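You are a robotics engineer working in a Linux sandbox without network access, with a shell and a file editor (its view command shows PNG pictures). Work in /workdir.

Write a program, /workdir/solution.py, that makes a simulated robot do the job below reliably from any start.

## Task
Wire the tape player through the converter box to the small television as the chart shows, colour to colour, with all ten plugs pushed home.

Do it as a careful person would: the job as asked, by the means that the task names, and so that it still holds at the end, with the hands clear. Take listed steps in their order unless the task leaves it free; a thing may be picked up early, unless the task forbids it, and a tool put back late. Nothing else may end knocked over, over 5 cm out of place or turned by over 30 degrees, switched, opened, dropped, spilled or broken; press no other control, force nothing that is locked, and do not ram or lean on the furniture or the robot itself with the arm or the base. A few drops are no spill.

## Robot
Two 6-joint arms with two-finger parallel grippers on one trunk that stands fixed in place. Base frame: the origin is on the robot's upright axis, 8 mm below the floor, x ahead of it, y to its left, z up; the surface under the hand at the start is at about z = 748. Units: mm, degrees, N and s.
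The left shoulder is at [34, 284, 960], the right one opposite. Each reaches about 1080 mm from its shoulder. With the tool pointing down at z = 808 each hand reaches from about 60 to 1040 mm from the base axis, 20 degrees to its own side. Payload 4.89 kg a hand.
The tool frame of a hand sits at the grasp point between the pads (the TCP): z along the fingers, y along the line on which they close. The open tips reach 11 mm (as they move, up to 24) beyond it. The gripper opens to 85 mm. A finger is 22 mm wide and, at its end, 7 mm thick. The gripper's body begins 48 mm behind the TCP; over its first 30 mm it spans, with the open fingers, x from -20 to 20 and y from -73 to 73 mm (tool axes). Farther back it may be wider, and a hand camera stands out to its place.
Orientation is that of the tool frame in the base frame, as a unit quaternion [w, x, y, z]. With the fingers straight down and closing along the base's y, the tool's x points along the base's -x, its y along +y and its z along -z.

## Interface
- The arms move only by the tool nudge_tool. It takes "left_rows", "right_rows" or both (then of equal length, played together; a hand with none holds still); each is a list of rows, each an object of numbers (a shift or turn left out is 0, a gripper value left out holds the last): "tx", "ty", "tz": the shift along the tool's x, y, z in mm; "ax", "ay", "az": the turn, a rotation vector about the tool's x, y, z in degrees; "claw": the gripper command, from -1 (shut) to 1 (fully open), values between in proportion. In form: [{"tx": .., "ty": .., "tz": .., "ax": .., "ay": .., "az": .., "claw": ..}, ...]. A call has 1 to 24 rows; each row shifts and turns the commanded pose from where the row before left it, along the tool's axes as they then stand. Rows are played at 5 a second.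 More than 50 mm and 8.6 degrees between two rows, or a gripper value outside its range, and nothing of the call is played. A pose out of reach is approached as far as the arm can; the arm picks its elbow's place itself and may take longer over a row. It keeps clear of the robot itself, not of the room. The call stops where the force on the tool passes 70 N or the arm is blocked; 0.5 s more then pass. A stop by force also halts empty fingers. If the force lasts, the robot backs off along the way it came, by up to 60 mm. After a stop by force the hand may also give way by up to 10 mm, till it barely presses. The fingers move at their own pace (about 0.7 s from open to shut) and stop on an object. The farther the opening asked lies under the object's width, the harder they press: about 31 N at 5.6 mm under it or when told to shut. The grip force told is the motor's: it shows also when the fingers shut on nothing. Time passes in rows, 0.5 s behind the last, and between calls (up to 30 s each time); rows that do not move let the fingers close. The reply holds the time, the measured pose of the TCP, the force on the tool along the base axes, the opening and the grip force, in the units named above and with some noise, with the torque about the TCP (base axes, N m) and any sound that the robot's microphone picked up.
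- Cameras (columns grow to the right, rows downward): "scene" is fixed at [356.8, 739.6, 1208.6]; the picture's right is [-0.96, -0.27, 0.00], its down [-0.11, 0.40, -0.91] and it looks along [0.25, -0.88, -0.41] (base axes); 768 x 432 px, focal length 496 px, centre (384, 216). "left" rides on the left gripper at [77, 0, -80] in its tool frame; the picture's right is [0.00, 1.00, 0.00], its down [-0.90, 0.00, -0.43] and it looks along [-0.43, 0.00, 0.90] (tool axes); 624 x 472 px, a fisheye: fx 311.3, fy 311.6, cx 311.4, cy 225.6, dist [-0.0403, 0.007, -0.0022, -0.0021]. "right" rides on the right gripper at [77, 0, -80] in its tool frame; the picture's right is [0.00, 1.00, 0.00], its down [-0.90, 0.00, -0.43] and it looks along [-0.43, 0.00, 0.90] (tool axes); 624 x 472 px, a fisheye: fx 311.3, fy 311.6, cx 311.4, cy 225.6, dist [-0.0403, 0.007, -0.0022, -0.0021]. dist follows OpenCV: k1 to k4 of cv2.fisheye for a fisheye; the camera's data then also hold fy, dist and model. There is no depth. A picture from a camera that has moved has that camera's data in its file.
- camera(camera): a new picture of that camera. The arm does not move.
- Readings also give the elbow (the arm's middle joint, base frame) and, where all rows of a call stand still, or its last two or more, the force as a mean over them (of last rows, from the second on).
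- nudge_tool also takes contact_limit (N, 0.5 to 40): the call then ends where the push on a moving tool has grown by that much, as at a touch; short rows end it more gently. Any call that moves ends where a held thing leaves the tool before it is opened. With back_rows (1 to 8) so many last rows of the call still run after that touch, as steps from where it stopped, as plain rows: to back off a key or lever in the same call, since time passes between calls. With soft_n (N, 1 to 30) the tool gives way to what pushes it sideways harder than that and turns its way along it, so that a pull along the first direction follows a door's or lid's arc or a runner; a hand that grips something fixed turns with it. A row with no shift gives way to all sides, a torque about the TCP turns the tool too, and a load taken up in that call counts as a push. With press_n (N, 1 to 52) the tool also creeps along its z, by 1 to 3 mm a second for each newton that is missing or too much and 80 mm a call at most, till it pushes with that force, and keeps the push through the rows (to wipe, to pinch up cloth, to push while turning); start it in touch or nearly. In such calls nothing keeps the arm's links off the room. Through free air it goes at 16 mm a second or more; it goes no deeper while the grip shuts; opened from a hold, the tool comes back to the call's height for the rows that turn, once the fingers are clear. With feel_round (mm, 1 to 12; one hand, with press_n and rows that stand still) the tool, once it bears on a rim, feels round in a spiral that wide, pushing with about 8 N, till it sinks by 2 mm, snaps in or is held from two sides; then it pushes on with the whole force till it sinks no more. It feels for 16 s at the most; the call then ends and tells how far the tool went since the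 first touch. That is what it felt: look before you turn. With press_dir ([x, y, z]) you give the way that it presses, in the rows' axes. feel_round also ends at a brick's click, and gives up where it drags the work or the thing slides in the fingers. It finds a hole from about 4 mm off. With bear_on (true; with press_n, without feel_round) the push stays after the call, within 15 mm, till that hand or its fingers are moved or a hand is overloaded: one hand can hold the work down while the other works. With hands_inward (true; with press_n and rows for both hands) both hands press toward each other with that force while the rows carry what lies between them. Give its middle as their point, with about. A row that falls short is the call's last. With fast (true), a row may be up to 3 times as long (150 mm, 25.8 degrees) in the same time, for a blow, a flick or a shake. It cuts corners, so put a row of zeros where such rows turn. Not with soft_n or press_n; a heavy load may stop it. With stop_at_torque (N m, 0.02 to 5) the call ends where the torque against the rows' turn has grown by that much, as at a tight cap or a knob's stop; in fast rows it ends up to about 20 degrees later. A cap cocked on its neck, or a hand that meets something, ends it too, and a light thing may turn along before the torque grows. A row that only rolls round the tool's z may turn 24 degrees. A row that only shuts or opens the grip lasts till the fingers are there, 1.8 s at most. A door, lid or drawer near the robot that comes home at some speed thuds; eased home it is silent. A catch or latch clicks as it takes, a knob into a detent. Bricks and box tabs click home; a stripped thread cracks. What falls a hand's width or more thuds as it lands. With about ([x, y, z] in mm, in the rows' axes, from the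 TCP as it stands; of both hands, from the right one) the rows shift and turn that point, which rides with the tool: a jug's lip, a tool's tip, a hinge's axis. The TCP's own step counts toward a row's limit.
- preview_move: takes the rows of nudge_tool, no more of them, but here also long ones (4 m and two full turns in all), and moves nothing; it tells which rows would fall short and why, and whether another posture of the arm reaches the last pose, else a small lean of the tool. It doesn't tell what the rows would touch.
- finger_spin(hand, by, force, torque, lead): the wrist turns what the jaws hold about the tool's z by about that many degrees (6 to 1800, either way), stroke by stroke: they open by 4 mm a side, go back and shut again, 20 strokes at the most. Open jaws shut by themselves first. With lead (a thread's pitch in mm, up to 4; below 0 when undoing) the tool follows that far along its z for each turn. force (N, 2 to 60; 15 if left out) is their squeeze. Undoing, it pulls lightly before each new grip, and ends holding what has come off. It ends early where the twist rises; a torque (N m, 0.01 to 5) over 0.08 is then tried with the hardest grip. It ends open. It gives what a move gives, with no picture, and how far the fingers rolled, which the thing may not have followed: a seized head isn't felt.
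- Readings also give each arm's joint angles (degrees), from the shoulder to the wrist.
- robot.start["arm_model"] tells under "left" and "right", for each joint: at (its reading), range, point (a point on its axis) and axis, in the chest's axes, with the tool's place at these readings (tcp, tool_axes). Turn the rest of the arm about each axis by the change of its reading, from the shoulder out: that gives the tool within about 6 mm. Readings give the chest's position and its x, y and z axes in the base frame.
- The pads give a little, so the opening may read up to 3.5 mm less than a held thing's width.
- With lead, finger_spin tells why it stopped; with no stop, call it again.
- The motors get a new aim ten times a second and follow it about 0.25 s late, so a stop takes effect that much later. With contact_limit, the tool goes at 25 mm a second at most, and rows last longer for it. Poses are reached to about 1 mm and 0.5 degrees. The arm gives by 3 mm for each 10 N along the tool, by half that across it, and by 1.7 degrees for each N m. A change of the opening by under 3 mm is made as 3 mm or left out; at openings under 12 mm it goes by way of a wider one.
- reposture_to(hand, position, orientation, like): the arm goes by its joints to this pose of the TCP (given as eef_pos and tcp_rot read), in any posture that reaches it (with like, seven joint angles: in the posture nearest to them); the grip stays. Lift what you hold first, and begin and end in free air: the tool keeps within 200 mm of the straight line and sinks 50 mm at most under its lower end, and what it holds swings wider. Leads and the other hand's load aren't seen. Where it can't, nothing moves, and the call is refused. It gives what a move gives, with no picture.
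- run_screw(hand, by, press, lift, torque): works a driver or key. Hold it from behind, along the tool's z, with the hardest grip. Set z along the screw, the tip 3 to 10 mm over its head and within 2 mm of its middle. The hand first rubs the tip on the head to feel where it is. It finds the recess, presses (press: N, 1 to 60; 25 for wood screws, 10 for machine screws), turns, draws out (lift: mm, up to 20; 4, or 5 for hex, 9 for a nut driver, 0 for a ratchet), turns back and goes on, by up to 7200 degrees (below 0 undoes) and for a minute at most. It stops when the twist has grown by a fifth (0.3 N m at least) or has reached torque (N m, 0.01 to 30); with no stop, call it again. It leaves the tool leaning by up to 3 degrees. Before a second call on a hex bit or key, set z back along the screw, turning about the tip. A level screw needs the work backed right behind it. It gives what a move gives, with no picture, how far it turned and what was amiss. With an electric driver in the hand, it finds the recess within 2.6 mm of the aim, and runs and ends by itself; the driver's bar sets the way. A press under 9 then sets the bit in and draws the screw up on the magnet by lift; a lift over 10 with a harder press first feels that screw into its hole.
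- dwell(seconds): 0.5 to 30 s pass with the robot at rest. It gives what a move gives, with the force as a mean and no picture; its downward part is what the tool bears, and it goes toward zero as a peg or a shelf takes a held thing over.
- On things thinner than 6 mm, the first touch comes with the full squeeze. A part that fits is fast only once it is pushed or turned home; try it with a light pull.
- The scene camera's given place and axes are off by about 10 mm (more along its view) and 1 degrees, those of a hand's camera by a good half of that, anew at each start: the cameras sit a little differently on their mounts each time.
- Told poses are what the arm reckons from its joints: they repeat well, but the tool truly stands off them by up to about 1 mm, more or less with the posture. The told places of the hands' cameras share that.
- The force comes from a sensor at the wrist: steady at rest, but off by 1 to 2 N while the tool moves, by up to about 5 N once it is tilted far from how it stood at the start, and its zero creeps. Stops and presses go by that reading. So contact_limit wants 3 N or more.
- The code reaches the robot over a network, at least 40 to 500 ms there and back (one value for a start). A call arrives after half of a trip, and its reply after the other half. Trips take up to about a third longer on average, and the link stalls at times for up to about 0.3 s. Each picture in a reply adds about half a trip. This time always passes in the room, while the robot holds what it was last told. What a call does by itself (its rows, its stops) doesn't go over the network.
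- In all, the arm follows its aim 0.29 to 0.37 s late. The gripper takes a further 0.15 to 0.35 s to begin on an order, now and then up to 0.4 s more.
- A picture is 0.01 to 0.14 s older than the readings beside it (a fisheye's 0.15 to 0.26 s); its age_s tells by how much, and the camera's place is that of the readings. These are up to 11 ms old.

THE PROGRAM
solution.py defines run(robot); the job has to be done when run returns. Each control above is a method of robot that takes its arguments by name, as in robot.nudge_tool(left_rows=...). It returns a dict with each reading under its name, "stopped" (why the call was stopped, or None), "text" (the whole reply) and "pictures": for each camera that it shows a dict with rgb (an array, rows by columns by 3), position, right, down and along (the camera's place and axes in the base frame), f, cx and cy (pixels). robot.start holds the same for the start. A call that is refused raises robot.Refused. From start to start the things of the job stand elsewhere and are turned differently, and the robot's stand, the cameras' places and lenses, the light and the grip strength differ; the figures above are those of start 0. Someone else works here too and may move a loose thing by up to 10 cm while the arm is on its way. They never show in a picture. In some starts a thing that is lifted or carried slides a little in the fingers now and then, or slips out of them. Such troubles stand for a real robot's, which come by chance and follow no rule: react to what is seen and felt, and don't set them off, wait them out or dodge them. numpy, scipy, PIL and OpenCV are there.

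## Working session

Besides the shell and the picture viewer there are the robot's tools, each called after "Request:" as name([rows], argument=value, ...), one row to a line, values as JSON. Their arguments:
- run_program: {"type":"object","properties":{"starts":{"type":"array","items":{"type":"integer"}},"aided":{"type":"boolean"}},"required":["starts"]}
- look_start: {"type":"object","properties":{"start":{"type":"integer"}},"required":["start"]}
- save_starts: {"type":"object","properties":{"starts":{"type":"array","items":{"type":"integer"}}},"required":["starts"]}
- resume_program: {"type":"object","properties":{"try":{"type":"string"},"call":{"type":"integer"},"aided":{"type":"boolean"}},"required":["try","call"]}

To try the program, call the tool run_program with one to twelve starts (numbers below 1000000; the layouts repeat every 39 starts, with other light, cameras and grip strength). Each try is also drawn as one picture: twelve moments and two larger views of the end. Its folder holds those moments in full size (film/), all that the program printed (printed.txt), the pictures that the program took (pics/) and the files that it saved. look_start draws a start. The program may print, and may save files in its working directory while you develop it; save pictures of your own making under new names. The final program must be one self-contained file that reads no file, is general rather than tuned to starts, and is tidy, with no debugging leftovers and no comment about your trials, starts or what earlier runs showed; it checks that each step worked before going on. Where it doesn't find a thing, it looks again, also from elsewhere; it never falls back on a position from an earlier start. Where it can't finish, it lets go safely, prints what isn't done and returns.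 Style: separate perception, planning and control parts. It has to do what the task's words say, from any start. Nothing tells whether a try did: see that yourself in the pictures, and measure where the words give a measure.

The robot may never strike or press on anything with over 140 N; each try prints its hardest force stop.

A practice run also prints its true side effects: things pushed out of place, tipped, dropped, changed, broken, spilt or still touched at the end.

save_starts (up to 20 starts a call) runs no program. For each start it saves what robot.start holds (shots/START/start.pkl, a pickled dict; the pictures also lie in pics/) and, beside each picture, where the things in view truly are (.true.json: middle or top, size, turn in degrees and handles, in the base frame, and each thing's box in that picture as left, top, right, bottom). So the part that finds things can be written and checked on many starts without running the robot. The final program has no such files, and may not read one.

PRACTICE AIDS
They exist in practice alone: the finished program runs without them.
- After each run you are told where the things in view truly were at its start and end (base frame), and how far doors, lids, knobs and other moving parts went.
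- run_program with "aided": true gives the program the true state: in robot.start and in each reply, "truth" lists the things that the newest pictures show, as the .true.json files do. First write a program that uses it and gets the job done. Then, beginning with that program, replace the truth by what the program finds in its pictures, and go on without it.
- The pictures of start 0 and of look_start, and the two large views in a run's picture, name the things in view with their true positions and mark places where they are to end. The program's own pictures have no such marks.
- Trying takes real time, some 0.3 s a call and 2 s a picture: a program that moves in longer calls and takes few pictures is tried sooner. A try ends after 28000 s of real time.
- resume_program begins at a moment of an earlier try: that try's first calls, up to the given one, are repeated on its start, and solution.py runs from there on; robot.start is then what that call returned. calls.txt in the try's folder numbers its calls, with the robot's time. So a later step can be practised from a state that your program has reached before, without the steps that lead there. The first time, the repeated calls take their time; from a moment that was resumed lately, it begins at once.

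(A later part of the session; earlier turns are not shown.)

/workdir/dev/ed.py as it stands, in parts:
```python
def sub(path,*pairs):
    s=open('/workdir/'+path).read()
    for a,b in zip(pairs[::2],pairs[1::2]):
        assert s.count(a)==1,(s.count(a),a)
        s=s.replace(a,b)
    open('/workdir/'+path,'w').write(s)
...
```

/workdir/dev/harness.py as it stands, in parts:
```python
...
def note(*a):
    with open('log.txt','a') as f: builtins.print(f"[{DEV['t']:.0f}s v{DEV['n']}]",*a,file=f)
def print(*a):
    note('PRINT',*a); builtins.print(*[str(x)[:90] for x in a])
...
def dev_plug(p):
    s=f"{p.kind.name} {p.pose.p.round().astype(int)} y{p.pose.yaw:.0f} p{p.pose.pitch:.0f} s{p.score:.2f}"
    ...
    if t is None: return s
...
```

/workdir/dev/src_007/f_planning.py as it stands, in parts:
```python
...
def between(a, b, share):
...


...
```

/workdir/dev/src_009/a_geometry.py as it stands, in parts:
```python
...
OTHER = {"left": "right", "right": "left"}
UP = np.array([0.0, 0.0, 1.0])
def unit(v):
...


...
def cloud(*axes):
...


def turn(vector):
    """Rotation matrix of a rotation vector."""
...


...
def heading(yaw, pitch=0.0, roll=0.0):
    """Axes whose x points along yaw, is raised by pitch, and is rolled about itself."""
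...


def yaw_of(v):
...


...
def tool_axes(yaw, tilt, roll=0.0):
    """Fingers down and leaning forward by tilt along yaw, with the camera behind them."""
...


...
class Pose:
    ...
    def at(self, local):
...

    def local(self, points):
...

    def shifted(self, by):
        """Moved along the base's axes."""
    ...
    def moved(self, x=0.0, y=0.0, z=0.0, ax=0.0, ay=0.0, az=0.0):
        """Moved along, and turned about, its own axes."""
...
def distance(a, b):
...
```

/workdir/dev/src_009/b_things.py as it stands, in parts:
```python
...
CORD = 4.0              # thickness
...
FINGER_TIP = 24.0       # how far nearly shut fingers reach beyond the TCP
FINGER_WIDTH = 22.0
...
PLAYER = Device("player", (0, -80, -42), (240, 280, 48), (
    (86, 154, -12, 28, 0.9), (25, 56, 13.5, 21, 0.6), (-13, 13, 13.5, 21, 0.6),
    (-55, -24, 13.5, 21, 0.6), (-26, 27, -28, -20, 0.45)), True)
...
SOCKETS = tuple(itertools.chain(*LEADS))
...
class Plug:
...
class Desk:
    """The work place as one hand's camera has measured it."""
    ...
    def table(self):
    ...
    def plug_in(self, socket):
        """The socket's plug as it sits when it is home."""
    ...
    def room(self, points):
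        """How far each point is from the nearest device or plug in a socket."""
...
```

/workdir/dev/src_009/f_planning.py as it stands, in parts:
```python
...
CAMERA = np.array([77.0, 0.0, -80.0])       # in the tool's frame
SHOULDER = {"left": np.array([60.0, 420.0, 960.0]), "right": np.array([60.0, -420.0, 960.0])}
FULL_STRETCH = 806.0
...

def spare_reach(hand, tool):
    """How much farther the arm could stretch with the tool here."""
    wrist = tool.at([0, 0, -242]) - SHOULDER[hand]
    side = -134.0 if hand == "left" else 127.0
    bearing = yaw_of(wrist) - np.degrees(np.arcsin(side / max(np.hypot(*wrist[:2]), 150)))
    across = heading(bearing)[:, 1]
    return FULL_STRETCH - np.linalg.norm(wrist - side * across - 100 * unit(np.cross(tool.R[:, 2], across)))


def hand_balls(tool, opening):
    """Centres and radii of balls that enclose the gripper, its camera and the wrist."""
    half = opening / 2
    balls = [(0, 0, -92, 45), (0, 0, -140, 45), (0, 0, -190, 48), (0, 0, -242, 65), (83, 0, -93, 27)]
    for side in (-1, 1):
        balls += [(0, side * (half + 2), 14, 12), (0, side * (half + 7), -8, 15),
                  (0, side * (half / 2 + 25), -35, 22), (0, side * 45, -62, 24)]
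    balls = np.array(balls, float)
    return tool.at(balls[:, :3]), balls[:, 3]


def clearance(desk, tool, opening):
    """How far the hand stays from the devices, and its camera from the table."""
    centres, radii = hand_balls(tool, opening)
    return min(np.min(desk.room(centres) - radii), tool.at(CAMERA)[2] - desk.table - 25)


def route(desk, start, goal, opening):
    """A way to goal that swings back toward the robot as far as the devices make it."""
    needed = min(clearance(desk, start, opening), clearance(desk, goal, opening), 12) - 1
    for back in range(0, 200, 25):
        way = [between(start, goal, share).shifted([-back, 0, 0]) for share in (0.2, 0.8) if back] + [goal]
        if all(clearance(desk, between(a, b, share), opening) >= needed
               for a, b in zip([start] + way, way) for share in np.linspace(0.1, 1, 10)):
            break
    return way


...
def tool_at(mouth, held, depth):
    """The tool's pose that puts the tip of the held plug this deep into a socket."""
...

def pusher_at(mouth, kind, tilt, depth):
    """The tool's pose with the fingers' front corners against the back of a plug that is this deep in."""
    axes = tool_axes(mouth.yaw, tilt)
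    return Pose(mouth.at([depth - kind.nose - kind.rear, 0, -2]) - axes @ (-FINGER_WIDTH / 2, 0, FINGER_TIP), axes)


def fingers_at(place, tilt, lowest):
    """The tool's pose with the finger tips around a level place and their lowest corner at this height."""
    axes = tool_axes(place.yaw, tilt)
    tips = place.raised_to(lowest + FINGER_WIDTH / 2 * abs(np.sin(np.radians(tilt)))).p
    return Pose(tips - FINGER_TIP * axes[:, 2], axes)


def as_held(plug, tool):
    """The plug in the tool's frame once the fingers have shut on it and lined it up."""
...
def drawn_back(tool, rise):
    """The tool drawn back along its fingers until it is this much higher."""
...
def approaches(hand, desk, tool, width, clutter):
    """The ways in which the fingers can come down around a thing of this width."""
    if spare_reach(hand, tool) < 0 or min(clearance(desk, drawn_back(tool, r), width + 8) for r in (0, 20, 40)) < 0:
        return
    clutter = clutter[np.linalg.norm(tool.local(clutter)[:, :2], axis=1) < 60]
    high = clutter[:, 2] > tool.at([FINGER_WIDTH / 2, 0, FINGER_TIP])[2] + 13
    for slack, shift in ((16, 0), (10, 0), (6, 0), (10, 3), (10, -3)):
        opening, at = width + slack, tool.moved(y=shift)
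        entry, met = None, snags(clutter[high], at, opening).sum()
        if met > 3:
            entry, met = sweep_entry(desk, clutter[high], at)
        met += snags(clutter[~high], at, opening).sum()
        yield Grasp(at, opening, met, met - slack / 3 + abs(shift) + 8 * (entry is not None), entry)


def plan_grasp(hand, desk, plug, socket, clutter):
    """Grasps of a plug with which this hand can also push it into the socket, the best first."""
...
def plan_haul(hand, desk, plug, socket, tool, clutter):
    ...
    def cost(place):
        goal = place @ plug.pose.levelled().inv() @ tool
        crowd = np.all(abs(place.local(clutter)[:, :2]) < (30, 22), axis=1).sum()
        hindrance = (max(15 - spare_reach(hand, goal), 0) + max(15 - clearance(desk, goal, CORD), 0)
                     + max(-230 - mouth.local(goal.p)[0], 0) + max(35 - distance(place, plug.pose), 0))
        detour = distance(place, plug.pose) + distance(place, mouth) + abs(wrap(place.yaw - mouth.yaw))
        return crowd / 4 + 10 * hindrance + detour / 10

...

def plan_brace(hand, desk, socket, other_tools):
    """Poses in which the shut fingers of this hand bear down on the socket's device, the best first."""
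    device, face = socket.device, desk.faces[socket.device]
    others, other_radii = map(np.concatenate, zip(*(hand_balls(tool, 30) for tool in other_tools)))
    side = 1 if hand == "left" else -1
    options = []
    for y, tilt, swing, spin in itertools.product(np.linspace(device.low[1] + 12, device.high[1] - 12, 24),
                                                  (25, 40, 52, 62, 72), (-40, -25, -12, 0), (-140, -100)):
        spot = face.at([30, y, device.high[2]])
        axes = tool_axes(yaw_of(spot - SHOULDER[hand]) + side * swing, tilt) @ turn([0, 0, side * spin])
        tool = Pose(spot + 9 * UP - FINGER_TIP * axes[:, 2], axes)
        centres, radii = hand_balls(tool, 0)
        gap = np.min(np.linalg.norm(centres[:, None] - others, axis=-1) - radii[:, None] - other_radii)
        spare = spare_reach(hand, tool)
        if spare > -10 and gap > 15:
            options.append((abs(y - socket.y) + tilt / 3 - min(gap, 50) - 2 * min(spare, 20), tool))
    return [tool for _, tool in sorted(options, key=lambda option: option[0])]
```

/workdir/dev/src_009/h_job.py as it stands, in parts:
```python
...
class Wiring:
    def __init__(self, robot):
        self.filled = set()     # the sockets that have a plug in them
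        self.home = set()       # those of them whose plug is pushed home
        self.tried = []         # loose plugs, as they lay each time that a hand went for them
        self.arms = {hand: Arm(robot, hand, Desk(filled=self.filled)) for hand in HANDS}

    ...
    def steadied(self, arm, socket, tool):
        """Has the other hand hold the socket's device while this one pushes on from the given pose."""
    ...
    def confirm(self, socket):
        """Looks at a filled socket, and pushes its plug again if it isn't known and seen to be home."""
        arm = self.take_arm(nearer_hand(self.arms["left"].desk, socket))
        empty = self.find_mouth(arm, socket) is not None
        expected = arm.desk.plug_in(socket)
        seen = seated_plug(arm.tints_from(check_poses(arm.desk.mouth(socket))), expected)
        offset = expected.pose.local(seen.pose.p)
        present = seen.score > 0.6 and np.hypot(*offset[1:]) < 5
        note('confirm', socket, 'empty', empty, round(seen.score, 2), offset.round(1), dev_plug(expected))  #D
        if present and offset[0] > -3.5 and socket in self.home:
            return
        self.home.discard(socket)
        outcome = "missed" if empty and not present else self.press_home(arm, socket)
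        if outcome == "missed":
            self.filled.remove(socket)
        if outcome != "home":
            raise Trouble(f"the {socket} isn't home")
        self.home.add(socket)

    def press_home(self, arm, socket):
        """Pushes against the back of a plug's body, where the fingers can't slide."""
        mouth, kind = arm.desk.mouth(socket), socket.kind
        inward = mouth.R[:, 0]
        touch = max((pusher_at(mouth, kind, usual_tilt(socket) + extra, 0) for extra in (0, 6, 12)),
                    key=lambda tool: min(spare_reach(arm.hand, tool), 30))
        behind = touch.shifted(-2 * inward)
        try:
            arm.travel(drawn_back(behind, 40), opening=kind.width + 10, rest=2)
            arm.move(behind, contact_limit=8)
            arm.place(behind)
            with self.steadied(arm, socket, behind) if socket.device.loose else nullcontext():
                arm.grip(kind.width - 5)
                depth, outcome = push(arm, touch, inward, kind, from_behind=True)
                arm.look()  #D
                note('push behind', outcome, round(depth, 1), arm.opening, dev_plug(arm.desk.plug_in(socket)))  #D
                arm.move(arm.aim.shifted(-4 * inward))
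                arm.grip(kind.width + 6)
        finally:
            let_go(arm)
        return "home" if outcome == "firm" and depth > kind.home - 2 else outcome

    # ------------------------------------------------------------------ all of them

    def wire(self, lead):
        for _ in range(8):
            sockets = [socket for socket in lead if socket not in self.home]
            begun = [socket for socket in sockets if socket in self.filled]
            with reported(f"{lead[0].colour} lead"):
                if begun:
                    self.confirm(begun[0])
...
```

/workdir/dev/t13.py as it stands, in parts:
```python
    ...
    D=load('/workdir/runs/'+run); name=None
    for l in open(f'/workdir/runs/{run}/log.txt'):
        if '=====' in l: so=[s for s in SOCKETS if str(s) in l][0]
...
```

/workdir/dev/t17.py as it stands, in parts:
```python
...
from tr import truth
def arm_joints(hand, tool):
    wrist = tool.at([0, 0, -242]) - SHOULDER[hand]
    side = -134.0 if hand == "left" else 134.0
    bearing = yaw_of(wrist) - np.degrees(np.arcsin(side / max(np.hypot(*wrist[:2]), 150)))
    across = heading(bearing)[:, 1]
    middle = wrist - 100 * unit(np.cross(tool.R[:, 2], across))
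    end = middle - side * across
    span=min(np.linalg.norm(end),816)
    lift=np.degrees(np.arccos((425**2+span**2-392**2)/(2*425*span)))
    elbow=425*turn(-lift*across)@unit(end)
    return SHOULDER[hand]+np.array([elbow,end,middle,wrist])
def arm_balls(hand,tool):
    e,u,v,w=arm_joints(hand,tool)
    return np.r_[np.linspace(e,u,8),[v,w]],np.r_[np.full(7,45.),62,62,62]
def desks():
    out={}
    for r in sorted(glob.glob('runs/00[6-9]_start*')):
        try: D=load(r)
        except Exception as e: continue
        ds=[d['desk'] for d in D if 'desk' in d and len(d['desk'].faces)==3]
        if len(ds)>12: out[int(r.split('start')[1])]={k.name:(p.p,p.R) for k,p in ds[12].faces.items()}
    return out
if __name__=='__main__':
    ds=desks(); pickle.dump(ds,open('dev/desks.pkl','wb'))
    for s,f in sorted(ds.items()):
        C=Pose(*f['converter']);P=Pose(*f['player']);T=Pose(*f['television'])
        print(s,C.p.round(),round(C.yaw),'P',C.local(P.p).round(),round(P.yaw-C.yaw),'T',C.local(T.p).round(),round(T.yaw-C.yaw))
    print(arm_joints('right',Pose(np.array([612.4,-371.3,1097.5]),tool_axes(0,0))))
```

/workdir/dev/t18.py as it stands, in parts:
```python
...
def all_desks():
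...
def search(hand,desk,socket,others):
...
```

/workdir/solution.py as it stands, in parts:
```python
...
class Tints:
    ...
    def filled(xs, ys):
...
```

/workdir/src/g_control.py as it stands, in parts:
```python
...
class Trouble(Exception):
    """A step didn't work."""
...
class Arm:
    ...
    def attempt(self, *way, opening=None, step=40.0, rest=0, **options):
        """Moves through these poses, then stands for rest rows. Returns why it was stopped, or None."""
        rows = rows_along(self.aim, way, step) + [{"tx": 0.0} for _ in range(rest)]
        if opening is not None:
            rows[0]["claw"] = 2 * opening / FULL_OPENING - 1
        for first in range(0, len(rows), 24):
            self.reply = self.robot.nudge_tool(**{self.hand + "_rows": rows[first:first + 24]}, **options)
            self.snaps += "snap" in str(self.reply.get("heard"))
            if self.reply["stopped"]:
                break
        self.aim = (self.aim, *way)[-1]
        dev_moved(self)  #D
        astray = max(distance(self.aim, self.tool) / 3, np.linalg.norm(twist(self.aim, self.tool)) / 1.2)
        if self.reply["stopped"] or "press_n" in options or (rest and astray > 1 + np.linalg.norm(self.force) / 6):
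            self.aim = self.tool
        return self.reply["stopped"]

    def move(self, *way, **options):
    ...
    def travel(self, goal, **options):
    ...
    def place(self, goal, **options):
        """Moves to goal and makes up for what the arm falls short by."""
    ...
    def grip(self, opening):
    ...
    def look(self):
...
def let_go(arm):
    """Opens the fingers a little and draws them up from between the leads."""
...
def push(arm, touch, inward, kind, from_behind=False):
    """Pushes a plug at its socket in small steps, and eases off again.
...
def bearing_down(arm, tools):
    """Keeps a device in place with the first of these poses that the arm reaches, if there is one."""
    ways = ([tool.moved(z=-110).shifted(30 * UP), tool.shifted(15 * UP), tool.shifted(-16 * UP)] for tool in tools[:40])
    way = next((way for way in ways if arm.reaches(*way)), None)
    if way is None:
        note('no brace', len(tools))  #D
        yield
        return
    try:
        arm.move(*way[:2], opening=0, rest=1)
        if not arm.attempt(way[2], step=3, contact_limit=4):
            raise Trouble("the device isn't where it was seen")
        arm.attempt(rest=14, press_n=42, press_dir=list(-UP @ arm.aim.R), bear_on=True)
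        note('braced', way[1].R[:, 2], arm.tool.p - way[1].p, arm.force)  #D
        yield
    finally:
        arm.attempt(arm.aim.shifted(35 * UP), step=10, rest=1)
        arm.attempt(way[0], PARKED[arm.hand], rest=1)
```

```bash
cd /workdir && python - <<'E'
import glob,re,numpy as np
for r in sorted(glob.glob('runs/009*')):
    e=[np.linalg.norm([float(x) for x in re.search(r'SHORT \w+ \[(.*?)\]',l)[1].split()]) for l in open(r+'/log.txt') if 'SHORT' in l]
    print(r,np.round(sorted(e)[-4:]))
exec(open('dev/ed.py').read())
between('src/f_planning.py','def spare_reach','def hand_balls','''def arm_joints(hand, tool):
    """Where the elbow and the three joints of the wrist are with the tool here."""
    outer = tool.at([0, 0, -242]) - SHOULDER[hand]
    side = -134.0 if hand == "left" else 127.0
    bearing = yaw_of(outer) - np.degrees(np.arcsin(side / max(np.hypot(*outer[:2]), 150)))
    across = heading(bearing)[:, 1]
    middle = outer - 100 * unit(np.cross(tool.R[:, 2], across))
    inner = middle - side * across
    elbow = inner / 2 + np.sqrt(max(408 ** 2 - inner @ inner / 4, 0)) * unit(np.cross(inner, across))
    return SHOULDER[hand] + np.array([elbow, inner, middle, outer])


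def spare_reach(hand, tool):
    """How much farther the arm could stretch with the tool here."""
    return FULL_STRETCH - np.linalg.norm(arm_joints(hand, tool)[1] - SHOULDER[hand])


def spare_turn(tool):
    """How much farther the wrist could turn a tool that points down."""
    return 130 - abs(yaw_of(-tool.R[:, 0]))


def arm_balls(hand, tool):
    """Centres and radii of balls that enclose the forearm and the wrist."""
    elbow, inner, middle, _ = arm_joints(hand, tool)
    return np.c_[np.r_[np.linspace(elbow, inner, 8), [middle]], [45] * 7 + [62] * 2]


''')
between('src/f_planning.py','    balls = np.array(balls, float)\n','def route','''    balls = np.array(balls, float)
    return np.c_[tool.at(balls[:, :3]), balls[:, 3]]


def free_room(desk, balls):
    return np.min(desk.room(balls[:, :3]) - balls[:, 3])


def gap_between(balls, others):
    return np.min(np.linalg.norm(balls[:, None, :3] - others[:, :3], axis=-1) - balls[:, 3:] - others[:, 3])


def clearance(desk, tool, opening):
    """How far the hand stays from the devices, and its camera from the table."""
    return min(free_room(desk, hand_balls(tool, opening)), tool.at(CAMERA)[2] - desk.table - 25)


''')
between('src/f_planning.py','def pusher_at','def fingers_at','''def plan_pusher(hand, desk, socket):
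    """The tool's pose with the fingers' front corners against the back of a plug that touches its socket.

    At a loose device the hand leans out of the way of the hand that steadies it.
    """
    mouth = desk.mouth(socket).moved(ax=-20 * (socket.device is PLAYER))
    back = mouth.at([-socket.kind.nose - socket.kind.rear, 0, -2])
    leans = [mouth.R @ tool_axes(0, tilt) for tilt in ((30, 36, 42) if socket.device.loose else (14, 20, 26))]
    return max((Pose(back - axes @ (-FINGER_WIDTH / 2, 0, FINGER_TIP), axes) for axes in leans),
               key=lambda tool: min(spare_reach(hand, tool), 30))


''')
sub('src/f_planning.py','''    if spare_reach(hand, tool) < 0 or min(clearance(desk, drawn_back(tool, r), width + 8) for r in (0, 20, 40)) < 0:
        return
''','''    room = min(clearance(desk, drawn_back(tool, rise), width + 8) for rise in (0, 20, 40))
    if min(room, spare_reach(hand, tool), spare_turn(tool)) < 0:
        return
''','''        hindrance = (max(15 - spare_reach(hand, goal), 0) + max(15 - clearance(desk, goal, CORD), 0)
                     + max(-230 - mouth.local(goal.p)[0], 0) + max(35 - distance(place, plug.pose), 0))
''','''        margins = (spare_reach(hand, goal) - 15, spare_turn(goal), clearance(desk, goal, CORD) - 15,
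                   mouth.local(goal.p)[0] + 230, distance(place, plug.pose) - 35)
''','return crowd / 4 + 10 * hindrance + detour / 10','return crowd / 4 - 10 * np.minimum(margins, 0).sum() + detour / 10')
between('src/f_planning.py','def plan_brace',None,'''def plan_brace(hand, desk, socket, other_tools):
    """Poses in which the shut fingers of this hand bear down on the socket's device, the best first."""
    device, face = socket.device, desk.faces[socket.device]
    others = np.vstack([np.r_[hand_balls(tool, 30), arm_balls(OTHER[hand], tool)] for tool in other_tools])
    side = 1 if hand == "left" else -1
    options = []
    for x, y, tilt, swing, spin in cloud([30, 60], np.linspace(device.low[1] + 14, device.high[1] - 14, 14),
                                         [25, 40, 52, 62, 70], [-35, -24, -12, 0], [-175, -140, -100]):
        spot = face.at([x, y, device.high[2]])
        axes = tool_axes(yaw_of(spot - SHOULDER[hand]) + side * swing, tilt) @ turn([0, 0, side * spin])
        tool = Pose(spot + 9 * UP - FINGER_TIP * axes[:, 2], axes)
        spare = spare_reach(hand, tool)
        if spare < -10 or x > device.high[0] - 20:
            continue
        balls = np.r_[hand_balls(tool, 0), arm_balls(hand, tool)]
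        gap = min(gap_between(balls, others), free_room(desk, balls[balls[:, 3] > 25]) + 5)
        if gap > 15:
            options.append((abs(y - socket.y) + tilt / 3 - min(gap, 50) - 2 * min(spare, 20), tool))
    return [tool for _, tool in sorted(options, key=lambda option: option[0])]


''')
sub('src/g_control.py','''        if self.reply["stopped"] or "press_n" in options or (rest and astray > 1 + np.linalg.norm(self.force) / 6):
            self.aim = self.tool
        return self.reply["stopped"]
''','''        astray -= np.linalg.norm(self.force) / 6
        pressing = "press_n" in options
        stopped = self.reply["stopped"] or (astray > 10 and not pressing and f"the {self.hand} arm doesn't get there")
        if stopped or pressing or (rest and astray > 1):
            self.aim = self.tool
        return stopped
''','Returns why it was stopped, or None.','Returns why it was stopped, if it was.')
between('src/h_job.py','    def press_home','    # ------------------------------------------------------------------ all of them','''    def press_home(self, arm, socket):
        """Pushes against the back of a plug's body, where the fingers can't slide. Returns how that ended."""
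        inward, kind = arm.desk.mouth(socket).R[:, 0], socket.kind
        touch = plan_pusher(arm.hand, arm.desk, socket)
        behind = touch.shifted(-2 * inward)
        try:
            arm.travel(drawn_back(behind, 40), opening=kind.width + 10, rest=2)
            arm.move(behind, contact_limit=8)
            arm.place(behind)
            with self.steadied(arm, socket, behind) if socket.device.loose else nullcontext():
                arm.grip(kind.width - 5)
                depth, outcome = push(arm, touch, inward, kind, from_behind=True)
                arm.look()  #D
                note('push behind', outcome, round(depth, 1), arm.opening, dev_plug(arm.desk.plug_in(socket)))  #D
                arm.grip(kind.width + 6)
        finally:
            let_go(arm)
        return outcome

''')
E
cat > dev/t11.py <<'E'
exec(open('dev/t18.py').read().split('def gapf')[0]);exec(open('dev/env.py').read())
def desc(b,h,desk,so):
    if not b: return 'NOBRACE'
    n=len(b);b=b[0]
    return 'n%d %s tilt %.0f yaw %.0f cam %s spare %.0f'%(n,desk.faces[so.device].local(b.at([0,0,24]))[:2].round(),np.degrees(np.arccos(-b.R[2,2])),yaw_of(b.R[:,2]),b.R[2,0].round(1),spare_reach(h,b))
for s,desk in all_desks():
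    if s not in map(int,sys.argv[1:]):continue
    for so,h in ((SOCKETS[3],'right'),(SOCKETS[5],'right'),(SOCKETS[0],'left')):
        m=desk.mouth(so);p=Plug(so.colour,so.kind,m.moved(-120,0,-36));t0=time.time();line=f'{s} {so.colour:6}'
        if h=='right':
            desk.filled=set();g=plan_grasp(h,desk,p,so,np.zeros((0,3)))[0]
            held=as_held(p,g.tool);line+=desc(plan_brace(OTHER[h],desk,so,[tool_at(m,held,d) for d in(-20,10)]),OTHER[h],desk,so)
        t=plan_pusher(h,desk,so);t0=time.time()
        line+=' | push spare %.0f clear %.0f '%(spare_reach(h,t),clearance(Desk(desk.faces,None,set(SOCKETS)-{so}),t.shifted(so.kind.home*m.R[:,0]),so.kind.width+6))+desc(plan_brace(OTHER[h],desk,so,[t.shifted(d*m.R[:,0]) for d in(-2,18)]),OTHER[h],desk,so)
        print(line,round(time.time()-t0,1))
E
python dev/t11.py 0 3 17 19 20 23 25 26 31 37 16
```

```text
runs/009_start0 [ 92.  95. 101. 108.]
runs/009_start17 [24. 24. 27. 29.]
runs/009_start19 [17. 19. 25. 30.]
runs/009_start26 [16. 16. 31. 31.]
runs/009_start28 [623. 657. 706. 782.]
runs/009_start3 [19. 19. 30. 31.]
runs/009_start32 [15. 26. 26. 28.]
runs/009_start37 [16. 16. 30. 31.]
0 black n259 [30. 50.] tilt 40 yaw -81 cam 0.5 spare 22 | push spare 410 clear 14 n326 [30. 50.] tilt 40 yaw -81 cam 0.6 spare 22 0.3
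0 grey  n167 [ 30. 109.] tilt 25 yaw -68 cam 0.3 spare 23 | push spare 392 clear 14 n246 [ 30. 109.] tilt 25 yaw -68 cam 0.3 spare 23 0.3
0 red    | push spare 345 clear 6 n213 [ 60. -40.] tilt 25 yaw 71 cam 0.4 spare 57 0.5
3 black n33 [ 30. 129.] tilt 70 yaw -53 cam 0.9 spare 16 | push spare 298 clear 14 n37 [ 30. 129.] tilt 70 yaw -41 cam 0.9 spare 21 0.2
3 grey  n9 [ 30. 129.] tilt 62 yaw -53 cam 0.7 spare 14 | push spare 286 clear 14 n19 [ 30. 129.] tilt 62 yaw -53 cam 0.7 spare 14 0.2
3 red    | push spare 186 clear 6 n51 [ 60. -40.] tilt 40 yaw 53 cam 0.6 spare 18 0.3
16 black n322 [30. 50.] tilt 25 yaw -73 cam 0.3 spare 31 | push spare 318 clear 14 n400 [30. 50.] tilt 25 yaw -73 cam 0.4 spare 31 0.4
16 grey  n193 [ 30. 109.] tilt 25 yaw -70 cam 0.3 spare 69 | push spare 298 clear 14 n290 [ 30. 109.] tilt 25 yaw -70 cam 0.4 spare 69 0.4
16 red    | push spare 426 clear 6 n97 [ 60. -40.] tilt 40 yaw 68 cam 0.6 spare 30 0.3
17 black n251 [30. 50.] tilt 52 yaw -79 cam 0.8 spare 26 | push spare 366 clear 14 n297 [30. 50.] tilt 40 yaw -56 cam 0.5 spare 25 0.3
17 grey  n179 [ 30. 109.] tilt 40 yaw -77 cam 0.6 spare 44 | push spare 359 clear 14 n243 [ 30. 109.] tilt 40 yaw -77 cam 0.6 spare 44 0.3
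17 red    | push spare 337 clear 6 n164 [ 60. -40.] tilt 25 yaw 71 cam 0.4 spare 39 0.5
19 black n134 [30. 50.] tilt 62 yaw -60 cam 0.7 spare 25 | push spare 214 clear 14 n177 [30. 50.] tilt 62 yaw -60 cam 0.7 spare 25 0.3
19 grey  n51 [ 30. 109.] tilt 52 yaw -68 cam 0.6 spare 29 | push spare 195 clear 14 n98 [ 30. 109.] tilt 52 yaw -68 cam 0.6 spare 29 0.3
19 red    | push spare 306 clear 6 n50 [ 30. -66.] tilt 62 yaw 74 cam 0.7 spare 20 0.2
20 black n51 [ 30. 129.] tilt 62 yaw -48 cam 0.9 spare 25 | push spare 236 clear 14 n60 [ 30. 109.] tilt 62 yaw -49 cam 0.9 spare 14 0.2
20 grey  n20 [ 30. 129.] tilt 62 yaw -48 cam 0.7 spare 25 | push spare 224 clear 14 n31 [ 30. 129.] tilt 62 yaw -48 cam 0.7 spare 25 0.2
20 red    | push spare 210 clear 6 n32 [ 30. -66.] tilt 52 yaw 56 cam 0.1 spare 31 0.2
23 black n18 [ 30. 129.] tilt 70 yaw -52 cam 0.9 spare 4 | push spare 278 clear 14 n18 [ 30. 129.] tilt 70 yaw -40 cam 0.9 spare 8 0.2
23 grey  n2 [ 30. 129.] tilt 62 yaw -52 cam 0.7 spare 2 | push spare 266 clear 14 n10 [ 30. 129.] tilt 62 yaw -52 cam 0.7 spare 2 0.2
23 red    | push spare 186 clear 6 n61 [ 60. -40.] tilt 40 yaw 41 cam 0.6 spare 20 0.3
25 black n95 [ 30. 109.] tilt 62 yaw -57 cam 0.9 spare 24 | push spare 200 clear 14 n116 [30. 89.] tilt 62 yaw -46 cam 0.7 spare 27 0.2
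25 grey  n38 [ 30. 109.] tilt 62 yaw -57 cam 0.7 spare 24 | push spare 185 clear 14 n66 [ 30. 109.] tilt 62 yaw -57 cam 0.7 spare 24 0.2
25 red    | push spare 241 clear 6 n4 [ 30. -66.] tilt 62 yaw 60 cam 0.7 spare 6 0.2
26 black n29 [ 30. 129.] tilt 70 yaw -45 cam 0.9 spare 13 | push spare 353 clear 14 n31 [ 30. 129.] tilt 70 yaw -45 cam 0.9 spare 13 0.2
26 grey  n10 [ 30. 129.] tilt 70 yaw -57 cam 0.9 spare 8 | push spare 345 clear 14 n22 [ 30. 129.] tilt 62 yaw -57 cam 0.7 spare 6 0.2
26 red    | push spare 233 clear 6 n195 [ 60. -40.] tilt 25 yaw 63 cam 0.4 spare 51 0.5
31 black n292 [30. 50.] tilt 25 yaw -69 cam 0.3 spare 37 | push spare 265 clear 14 n383 [30. 50.] tilt 25 yaw -69 cam 0.4 spare 37 0.4
31 grey  n163 [ 30. 109.] tilt 25 yaw -66 cam 0.3 spare 72 | push spare 243 clear 14 n264 [ 30. 109.] tilt 25 yaw -66 cam 0.4 spare 72 0.4
31 red    | push spare 385 clear 6 n4 [ 60. -40.] tilt 52 yaw 57 cam 0.8 spare -6 0.2
37 black n36 [ 30. 129.] tilt 62 yaw -46 cam 0.9 spare 21 | push spare 206 clear 14 n49 [ 30. 129.] tilt 62 yaw -46 cam 0.9 spare 21 0.2
37 grey  n7 [ 30. 129.] tilt 62 yaw -58 cam 0.7 spare 7 | push spare 187 clear 14 n19 [ 30. 129.] tilt 62 yaw -46 cam 0.7 spare 21 0.2
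37 red    | push spare 232 clear 6 n27 [ 30. -66.] tilt 52 yaw 58 cam 0.1 spare 23 0.2
```

```bash
cd /workdir && grep -B1 -h SHORT runs/009_start26/log.txt runs/009_start32/log.txt | cut -c1-150 | head -40; grep -B1 SHORT runs/009_start0/log.txt | cut -c1-130 | head -12; cat src/d_devices.py
```

```text
[234s v52]   STOP stopped in row 8 (left hand): the force on the tool changed by as much as was asked; the commanded pose now lies on the row's line [
[234s v52]   SHORT left [  0.71  -0.32 -16.23] ["left joints allow a turn about the tool's z of", 'stopped in row 8 (left hand)']
--
[251s v53] push 0 0 home 8.3 TRUE [-0.3  0.6  0.2] pitch -1 nose [-0.3  0.7 -0.1]
[254s v53]   SHORT left [-2.1  2.5 30.5] ["left joints allow a turn about the tool's z of"]
--
[448s v89]   STOP stopped in row 8 (left hand): the force on the tool changed by as much as was asked; the commanded pose now lies on the row's line [
[448s v89]   SHORT left [ -1.25  -1.2  -16.33] ["left joints allow a turn about the tool's z of", 'stopped in row 8 (left hand)']
--
[467s v90] push 0 0 home 9.3 TRUE [ 0.2 -0.3 -0.1] pitch 0 nose [ 0.2 -0.3 -0. ]
[471s v90]   SHORT left [-2.   2.5 30.4] ["left joints allow a turn about the tool's z of"]
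--
[247s v52]   STOP stopped in row 9 (left hand): the force on the tool changed by as much as was asked; the commanded pose now lies on the row's line [
[247s v52]   SHORT left [ -0.88   0.12 -15.45] ["left joints allow a turn about the tool's z of", 'stopped in row 9 (left hand)']
--
[266s v53] push 0 0 home 9.2 TRUE [-0.  -0.1  0.2] pitch -2 nose [-0.   0.  -0.7]
[270s v53]   SHORT left [-1.5  1.1 27.5] ["left joints allow a turn about the tool's z of"]
--
[452s v88]   STOP stopped in row 9 (left hand): the force on the tool changed by as much as was asked; the commanded pose now lies on the row's line [
[452s v88]   SHORT left [  0.1   -0.32 -15.45] ["left joints allow a turn about the tool's z of", 'stopped in row 9 (left hand)']
--
[478s v90] push 0 1.5 home 7.1 TRUE [ 1.7 -0.1 -0. ] pitch -1 nose [ 1.7  0.1 -0.4]
[482s v90]   SHORT left [-1.8  1.3 26.1] ["left joints allow a turn about the tool's z of"]
--
[616s v106]    cmd 29.5 [13.8 -0.6 -0.1] [-43.6   5.6   8.2] 
[617s v106]   SHORT left [14.63  3.04 -0.14] ['right_still pressing with', "left joints allow a turn about the tool's z of"]
--
[618s v107] push behind firm 14.0 8.9 phono [771 263 774] y8 p0 s0.00 err[1.9 1.2 0.1] -0 -2
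[624s v107]   SHORT right [-0.7 -2.1 25.7] ["right joints allow a turn about the tool's z of"]
[257s v52]   STOP stopped in row 9 (left hand): the force on the tool changed by as much as was asked; the commanded pose now lies
[257s v52]   SHORT left [  1.66   1.11 -15.23] ["left joints allow a turn about the tool's z of", 'stopped in row 9 (left hand)']
--
[275s v53] push 0 0 home 9.4 TRUE [-0.2  0.1  0.4] pitch -2 nose [-0.2  0.2 -0.4]
[280s v53]   SHORT left [-1.7  1.4 26.2] ["left joints allow a turn about the tool's z of"]
--
[465s v81]    cmd 23.0 [ 8.   0.6 -3. ] [-39.3  -1.2   1.8] 
[466s v81]   SHORT right [13.68 -1.34  3.07] ["right joints allow a turn about the tool's z of"]
[466s v81]    cmd 24.5 [ 8.3  0.8 -3.4] [-42.4  -2.2   2.5] 
[467s v81]   SHORT right [15.07 -1.37  3.07] ["right joints allow a turn about the tool's z of"]
[467s v81]    cmd 26.0 [ 8.4  0.7 -3.4] [-45.4  -1.2   2.2] 
[468s v81]   SHORT right [16.47 -1.51  3.07] ["right joints allow a turn about the tool's z of"]
# ====================================================================== perception: devices

FINE = 0.25     # mm for each pixel of a drawn face


def hue(rgb):
    """Logarithms of red over green and of blue over green."""
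    log = np.log(np.asarray(rgb, np.float32) + 3)
    return log[..., ::2] - log[..., 1:2]


def socket_colour(samples):
    r, g, b = np.median(samples, axis=0) + 1.0
    return "red" if g < 0.55 * r else "yellow" if b < 0.55 * g else "white"


def discs(view):
    """Pixel positions of round red, white and yellow spots."""
    red = blur(view.rgb[..., 0], 0.8)
    found = {"red": [], "white": [], "yellow": []}
    for level in (45, 55, 70, 90, 115, 150):
        contours, _ = cv2.findContours((red > level).astype(np.uint8), cv2.RETR_LIST, cv2.CHAIN_APPROX_NONE)
        for contour in contours:
            area = cv2.contourArea(contour)
            if not 25 < area < 2500:
                continue
            middle, (a, b), _ = cv2.fitEllipse(contour)
            if not 0.9 < area / (np.pi * a * b / 4 + 1e-6) < 1.1 or b > 3 * a:
                continue
            ring = lookup(view.rgb, middle + 0.7 * (contour[:, 0] - middle))
            alike = found[socket_colour(ring)]
            if np.median(ring[:, 0]) + 1 >= level and all(np.hypot(*(other - middle)) > 3 for other in alike):
                alike.append(np.array(middle))
    return found


def rough_faces(view):
    """The faces of the converter and the player, from their rows of three coloured sockets."""
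    spots, best = discs(view), {}
    for trio in itertools.product(spots["red"], spots["white"], spots["yellow"]):
        rays = view.rays(trio)
        if rays[:, 2].max() > -0.1:
            continue
        level = rays / -rays[:, 2:]
        red, white, yellow = view.pose.p + level * 80 / (np.linalg.norm(level[0] - level[2]) + 1e-6)
        error = np.linalg.norm((red + yellow) / 2 - white)
        device, left = (CONVERTER, red - yellow) if red[1] > yellow[1] else (PLAYER, yellow - red)
        yaw = yaw_of(left) - 90
        if abs(yaw) < 35 and 735 < white[2] < 835 and error < best.get(device, (5.0,))[0]:
            best[device] = (error, Pose(white, heading(yaw)))
    return {device: face for device, (_, face) in best.items()}


def face_points(y, z):
    """Points of a face as an image: rows along y, columns along z."""
    return grid([0], y, z)[0]


def socket_look(kind, y, z):
    """Brightness of a socket at these offsets from its middle."""
    radius = np.hypot(y, z)
    if kind is PHONO:
        return 1.0 * (radius < 9.5) * (radius > 2.1)
    hole = radius < 3.0 if kind is BARREL else (abs(y) < kind.metal[0][:, 1].max() + 0.2) & (abs(z) < 2.5)
    return 0.3 * ((abs(y) < 13) & (abs(z) < 8)) - 0.9 * hole


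@lru_cache
def face_look(device, pitch):
    """Points and brightness of the part of a face that bears its sockets and marks."""
    marks = np.array(device.marks)
    points = face_points(np.arange(marks[:, 0].min() - 12, marks[:, 1].max() + 12, FINE),
                         np.arange(-28, marks[:, 3].max() + 10, FINE))
    y, z = points[..., 1], points[..., 2]
    image = sum(value * ((y0 < y) & (y < y1) & (z0 < z) & (z < z1)) for y0, y1, z0, z1, value in marks)
    image += sum(socket_look(s.kind, y - s.y, z) for s in SOCKETS if s.device is device)
    skip = round(pitch / FINE)
    return points[::skip, ::skip], detail(blur(image, skip / 2)[::skip, ::skip], pitch)


def detail(image, pitch):
    return blur(image, 1.0 / pitch) - blur(image, 6.0 / pitch)


def face_detail(view, face, points, pitch):
    pixels = view.project(face.at(points))
    return detail(lookup(view.relief, pixels), pitch) * (blur(lookup(view.clear, pixels), 4 / pitch) > 0.95)


def search_face(view, device, guess, span):
    """The best match of a device's face within span of a guess: its quality and pose."""
    pitch = 2.5
    points, look = face_look(device, pitch)
    extra = round(span / pitch)
    strip = face_points(points[0, 0, 1] + pitch * np.arange(-extra, len(points) + extra), points[0, :, 2])
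    best = (-1.0, guess)
    for x, yaw in cloud(np.arange(-span, span + 1, 5), np.arange(-25, 26, 5)):
        face = guess.moved(x=x, az=yaw)
        match = cv2.matchTemplate(face_detail(view, face, strip, pitch), look, cv2.TM_CCOEFF)[:, 0]
        if match.max() > best[0]:
            best = (match.max(), face.moved(y=pitch * (match.argmax() - extra)))
    return refine_face([view], device, best[1])


def refine_face(views, device, guess):
    points, look = face_look(device, 1.0)

    def mismatch(step):
        face = guess.moved(step[0], step[1], az=step[2])
        seen = [face_detail(view, face, points, 1.0) for view in views]
        return -np.mean([np.sum(s * look) / (np.linalg.norm(s) * np.linalg.norm(look) + 1e-6) for s in seen])

    fit = minimize(mismatch, np.zeros(3), method="Nelder-Mead",
                   options=dict(initial_simplex=2 * np.eye(4, 3), xatol=0.05, fatol=1e-4))
    return -fit.fun, guess.moved(fit.x[0], fit.x[1], az=fit.x[2])


def socket_pixel(view, mouth, kind, span=6.0):
    """Where the picture shows an empty socket that is expected near mouth; None if it shows none."""
    def offsets(margin):
        y, z = (12, 12) if kind is PHONO else (16, 11)
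        return face_points(*(np.arange(-half - margin, half + margin + FINE / 2, FINE) for half in (y, z)))

    pixels = view.project(mouth.at(offsets(span)))
    if view.sample(view.clear, mouth.at(offsets(0))).mean() < 0.98:
        return None
    look = blur(socket_look(kind, offsets(0)[..., 1], offsets(0)[..., 2]), 0.6 / FINE)
    match = cv2.matchTemplate(lookup(view.relief, pixels), look, cv2.TM_CCOEFF_NORMED)
    if match.max() < (0.85 if kind is PHONO else 0.6):
        return None
    peak = np.maximum(match - match.max() + 0.03, 0)
    y, z = np.tensordot(peak, grid(*map(np.arange, peak.shape))) / peak.sum() * FINE - span
    return view.project(mouth.at([0, y, z]))


def calibrate(views):
    """How the camera sits on its mount, and the desk, from many views of the coloured sockets.

    Returns None unless the views settle both.
    """
    guess, sightings = {}, []
    for view in views:
        for device, face in rough_faces(view).items():
            guess.setdefault(device, []).append([*face.p, face.yaw])
            for socket in SOCKETS:
                if socket.device is device and socket.kind is PHONO:
                    pixel = socket_pixel(view, face.moved(y=socket.y), PHONO)
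                    if pixel is not None:
                        sightings.append((view, socket, pixel))
    if min(sum(s.device is device for _, s, _ in sightings) for device in (CONVERTER, PLAYER)) < 10:
        return None

    def desk_of(x):
        return Desk({CONVERTER: Pose(x[6:9], heading(x[9])), PLAYER: Pose(x[10:13], heading(x[13]))})

    def corrected(x):
        return {view: replace(view, pose=view.told.moved(*x[:6])) for view in views}

    def misfit(x):
        desk, fixed = desk_of(x), corrected(x)
        errors = [fixed[view].project(desk.mouth(socket).p) - pixel for view, socket, pixel in sightings]
        return np.concatenate([*errors, x[:3] / 25, x[3:6] / 3])

    start = np.r_[np.zeros(6), np.median(guess[CONVERTER], axis=0), np.median(guess[PLAYER], axis=0)]
    fit = least_squares(misfit, start, loss="soft_l1", f_scale=0.3)
    if np.median(abs(fit.fun)) > 0.4:
        return None
    desk, fixed = desk_of(fit.x), corrected(fit.x)
    white = [fixed[view].sample(view.rgb, desk.mouth(socket).at(cone(0, 0, 13)))
             for view, socket, _ in sightings if socket.colour == "white"]
    desk.white = np.median(np.concatenate(white), axis=0)
    return fit.x[:6], desk


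def pinpoint(views, mouth, socket):
    """The mouth of an empty socket, placed by the views that show it; None if there is none."""
    sightings = [(view, socket_pixel(view, mouth, socket.kind)) for view in views]
    sightings = [(view, pixel) for view, pixel in sightings if pixel is not None]
    colours = {socket_colour(view.sample(view.rgb, mouth.at(cone(0, 0, 11)))) for view, _ in sightings}
    if not sightings or (socket.kind is PHONO and socket.colour not in colours):
        return None

    def misfit(step):
        errors = [view.project(mouth.at(step)) - pixel for view, pixel in sightings]
        return np.concatenate([*errors, step * (0.05, 0.05, 2.0)])

    return mouth.moved(*least_squares(misfit, np.zeros(3)).x)
```

```bash
cd /workdir && python - <<'E'
exec(open('dev/ed.py').read())
between('src/h_job.py','''        if present and offset[0] > -3.5''','    def press_home','''        looks_home = present and offset[0] > -2
        if looks_home and socket in self.home:
            return
        self.home.discard(socket)
        outcome = "missed" if empty and not present else self.press_home(arm, socket)
        if outcome == "missed":
            self.filled.remove(socket)
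            raise Trouble(f"the {socket} has come out")
        if outcome != "home" and not looks_home:
            raise Trouble(f"the {socket} isn't home")
        self.home.add(socket)

''')
sub('src/h_job.py','''        behind = touch.shifted(-2 * inward)
        try:
''','''        behind = touch.shifted(-2 * inward)
        self.pressed.append(socket)
        if self.pressed.count(socket) > 5:
            raise Trouble(f"the {socket} doesn't go home")
        try:
''','''        self.arms = {hand''','''        self.pressed = []       # sockets, once for each time that their plug was pushed again
        self.arms = {hand''')
sub('src/g_control.py','arm.aim.shifted(35 * UP)','arm.aim.shifted(50 * UP)')
E
python build.py && python -m pyflakes solution.py 2>/dev/null | head; cat dev/lg
```

```text
1632 lines
#!/bin/bash
# lg RUN [pattern-to-keep]
grep -v "  cmd \|HEARD snap\|   end " /workdir/runs/$1/log.txt | grep -E "${2:-.}" | sed 's/  */ /g; s/\[ /[/g; s/ \]/]/g; s/the force on the tool changed by as much as was[^[]*/contact /' | cut -c1-${W:-200}
```

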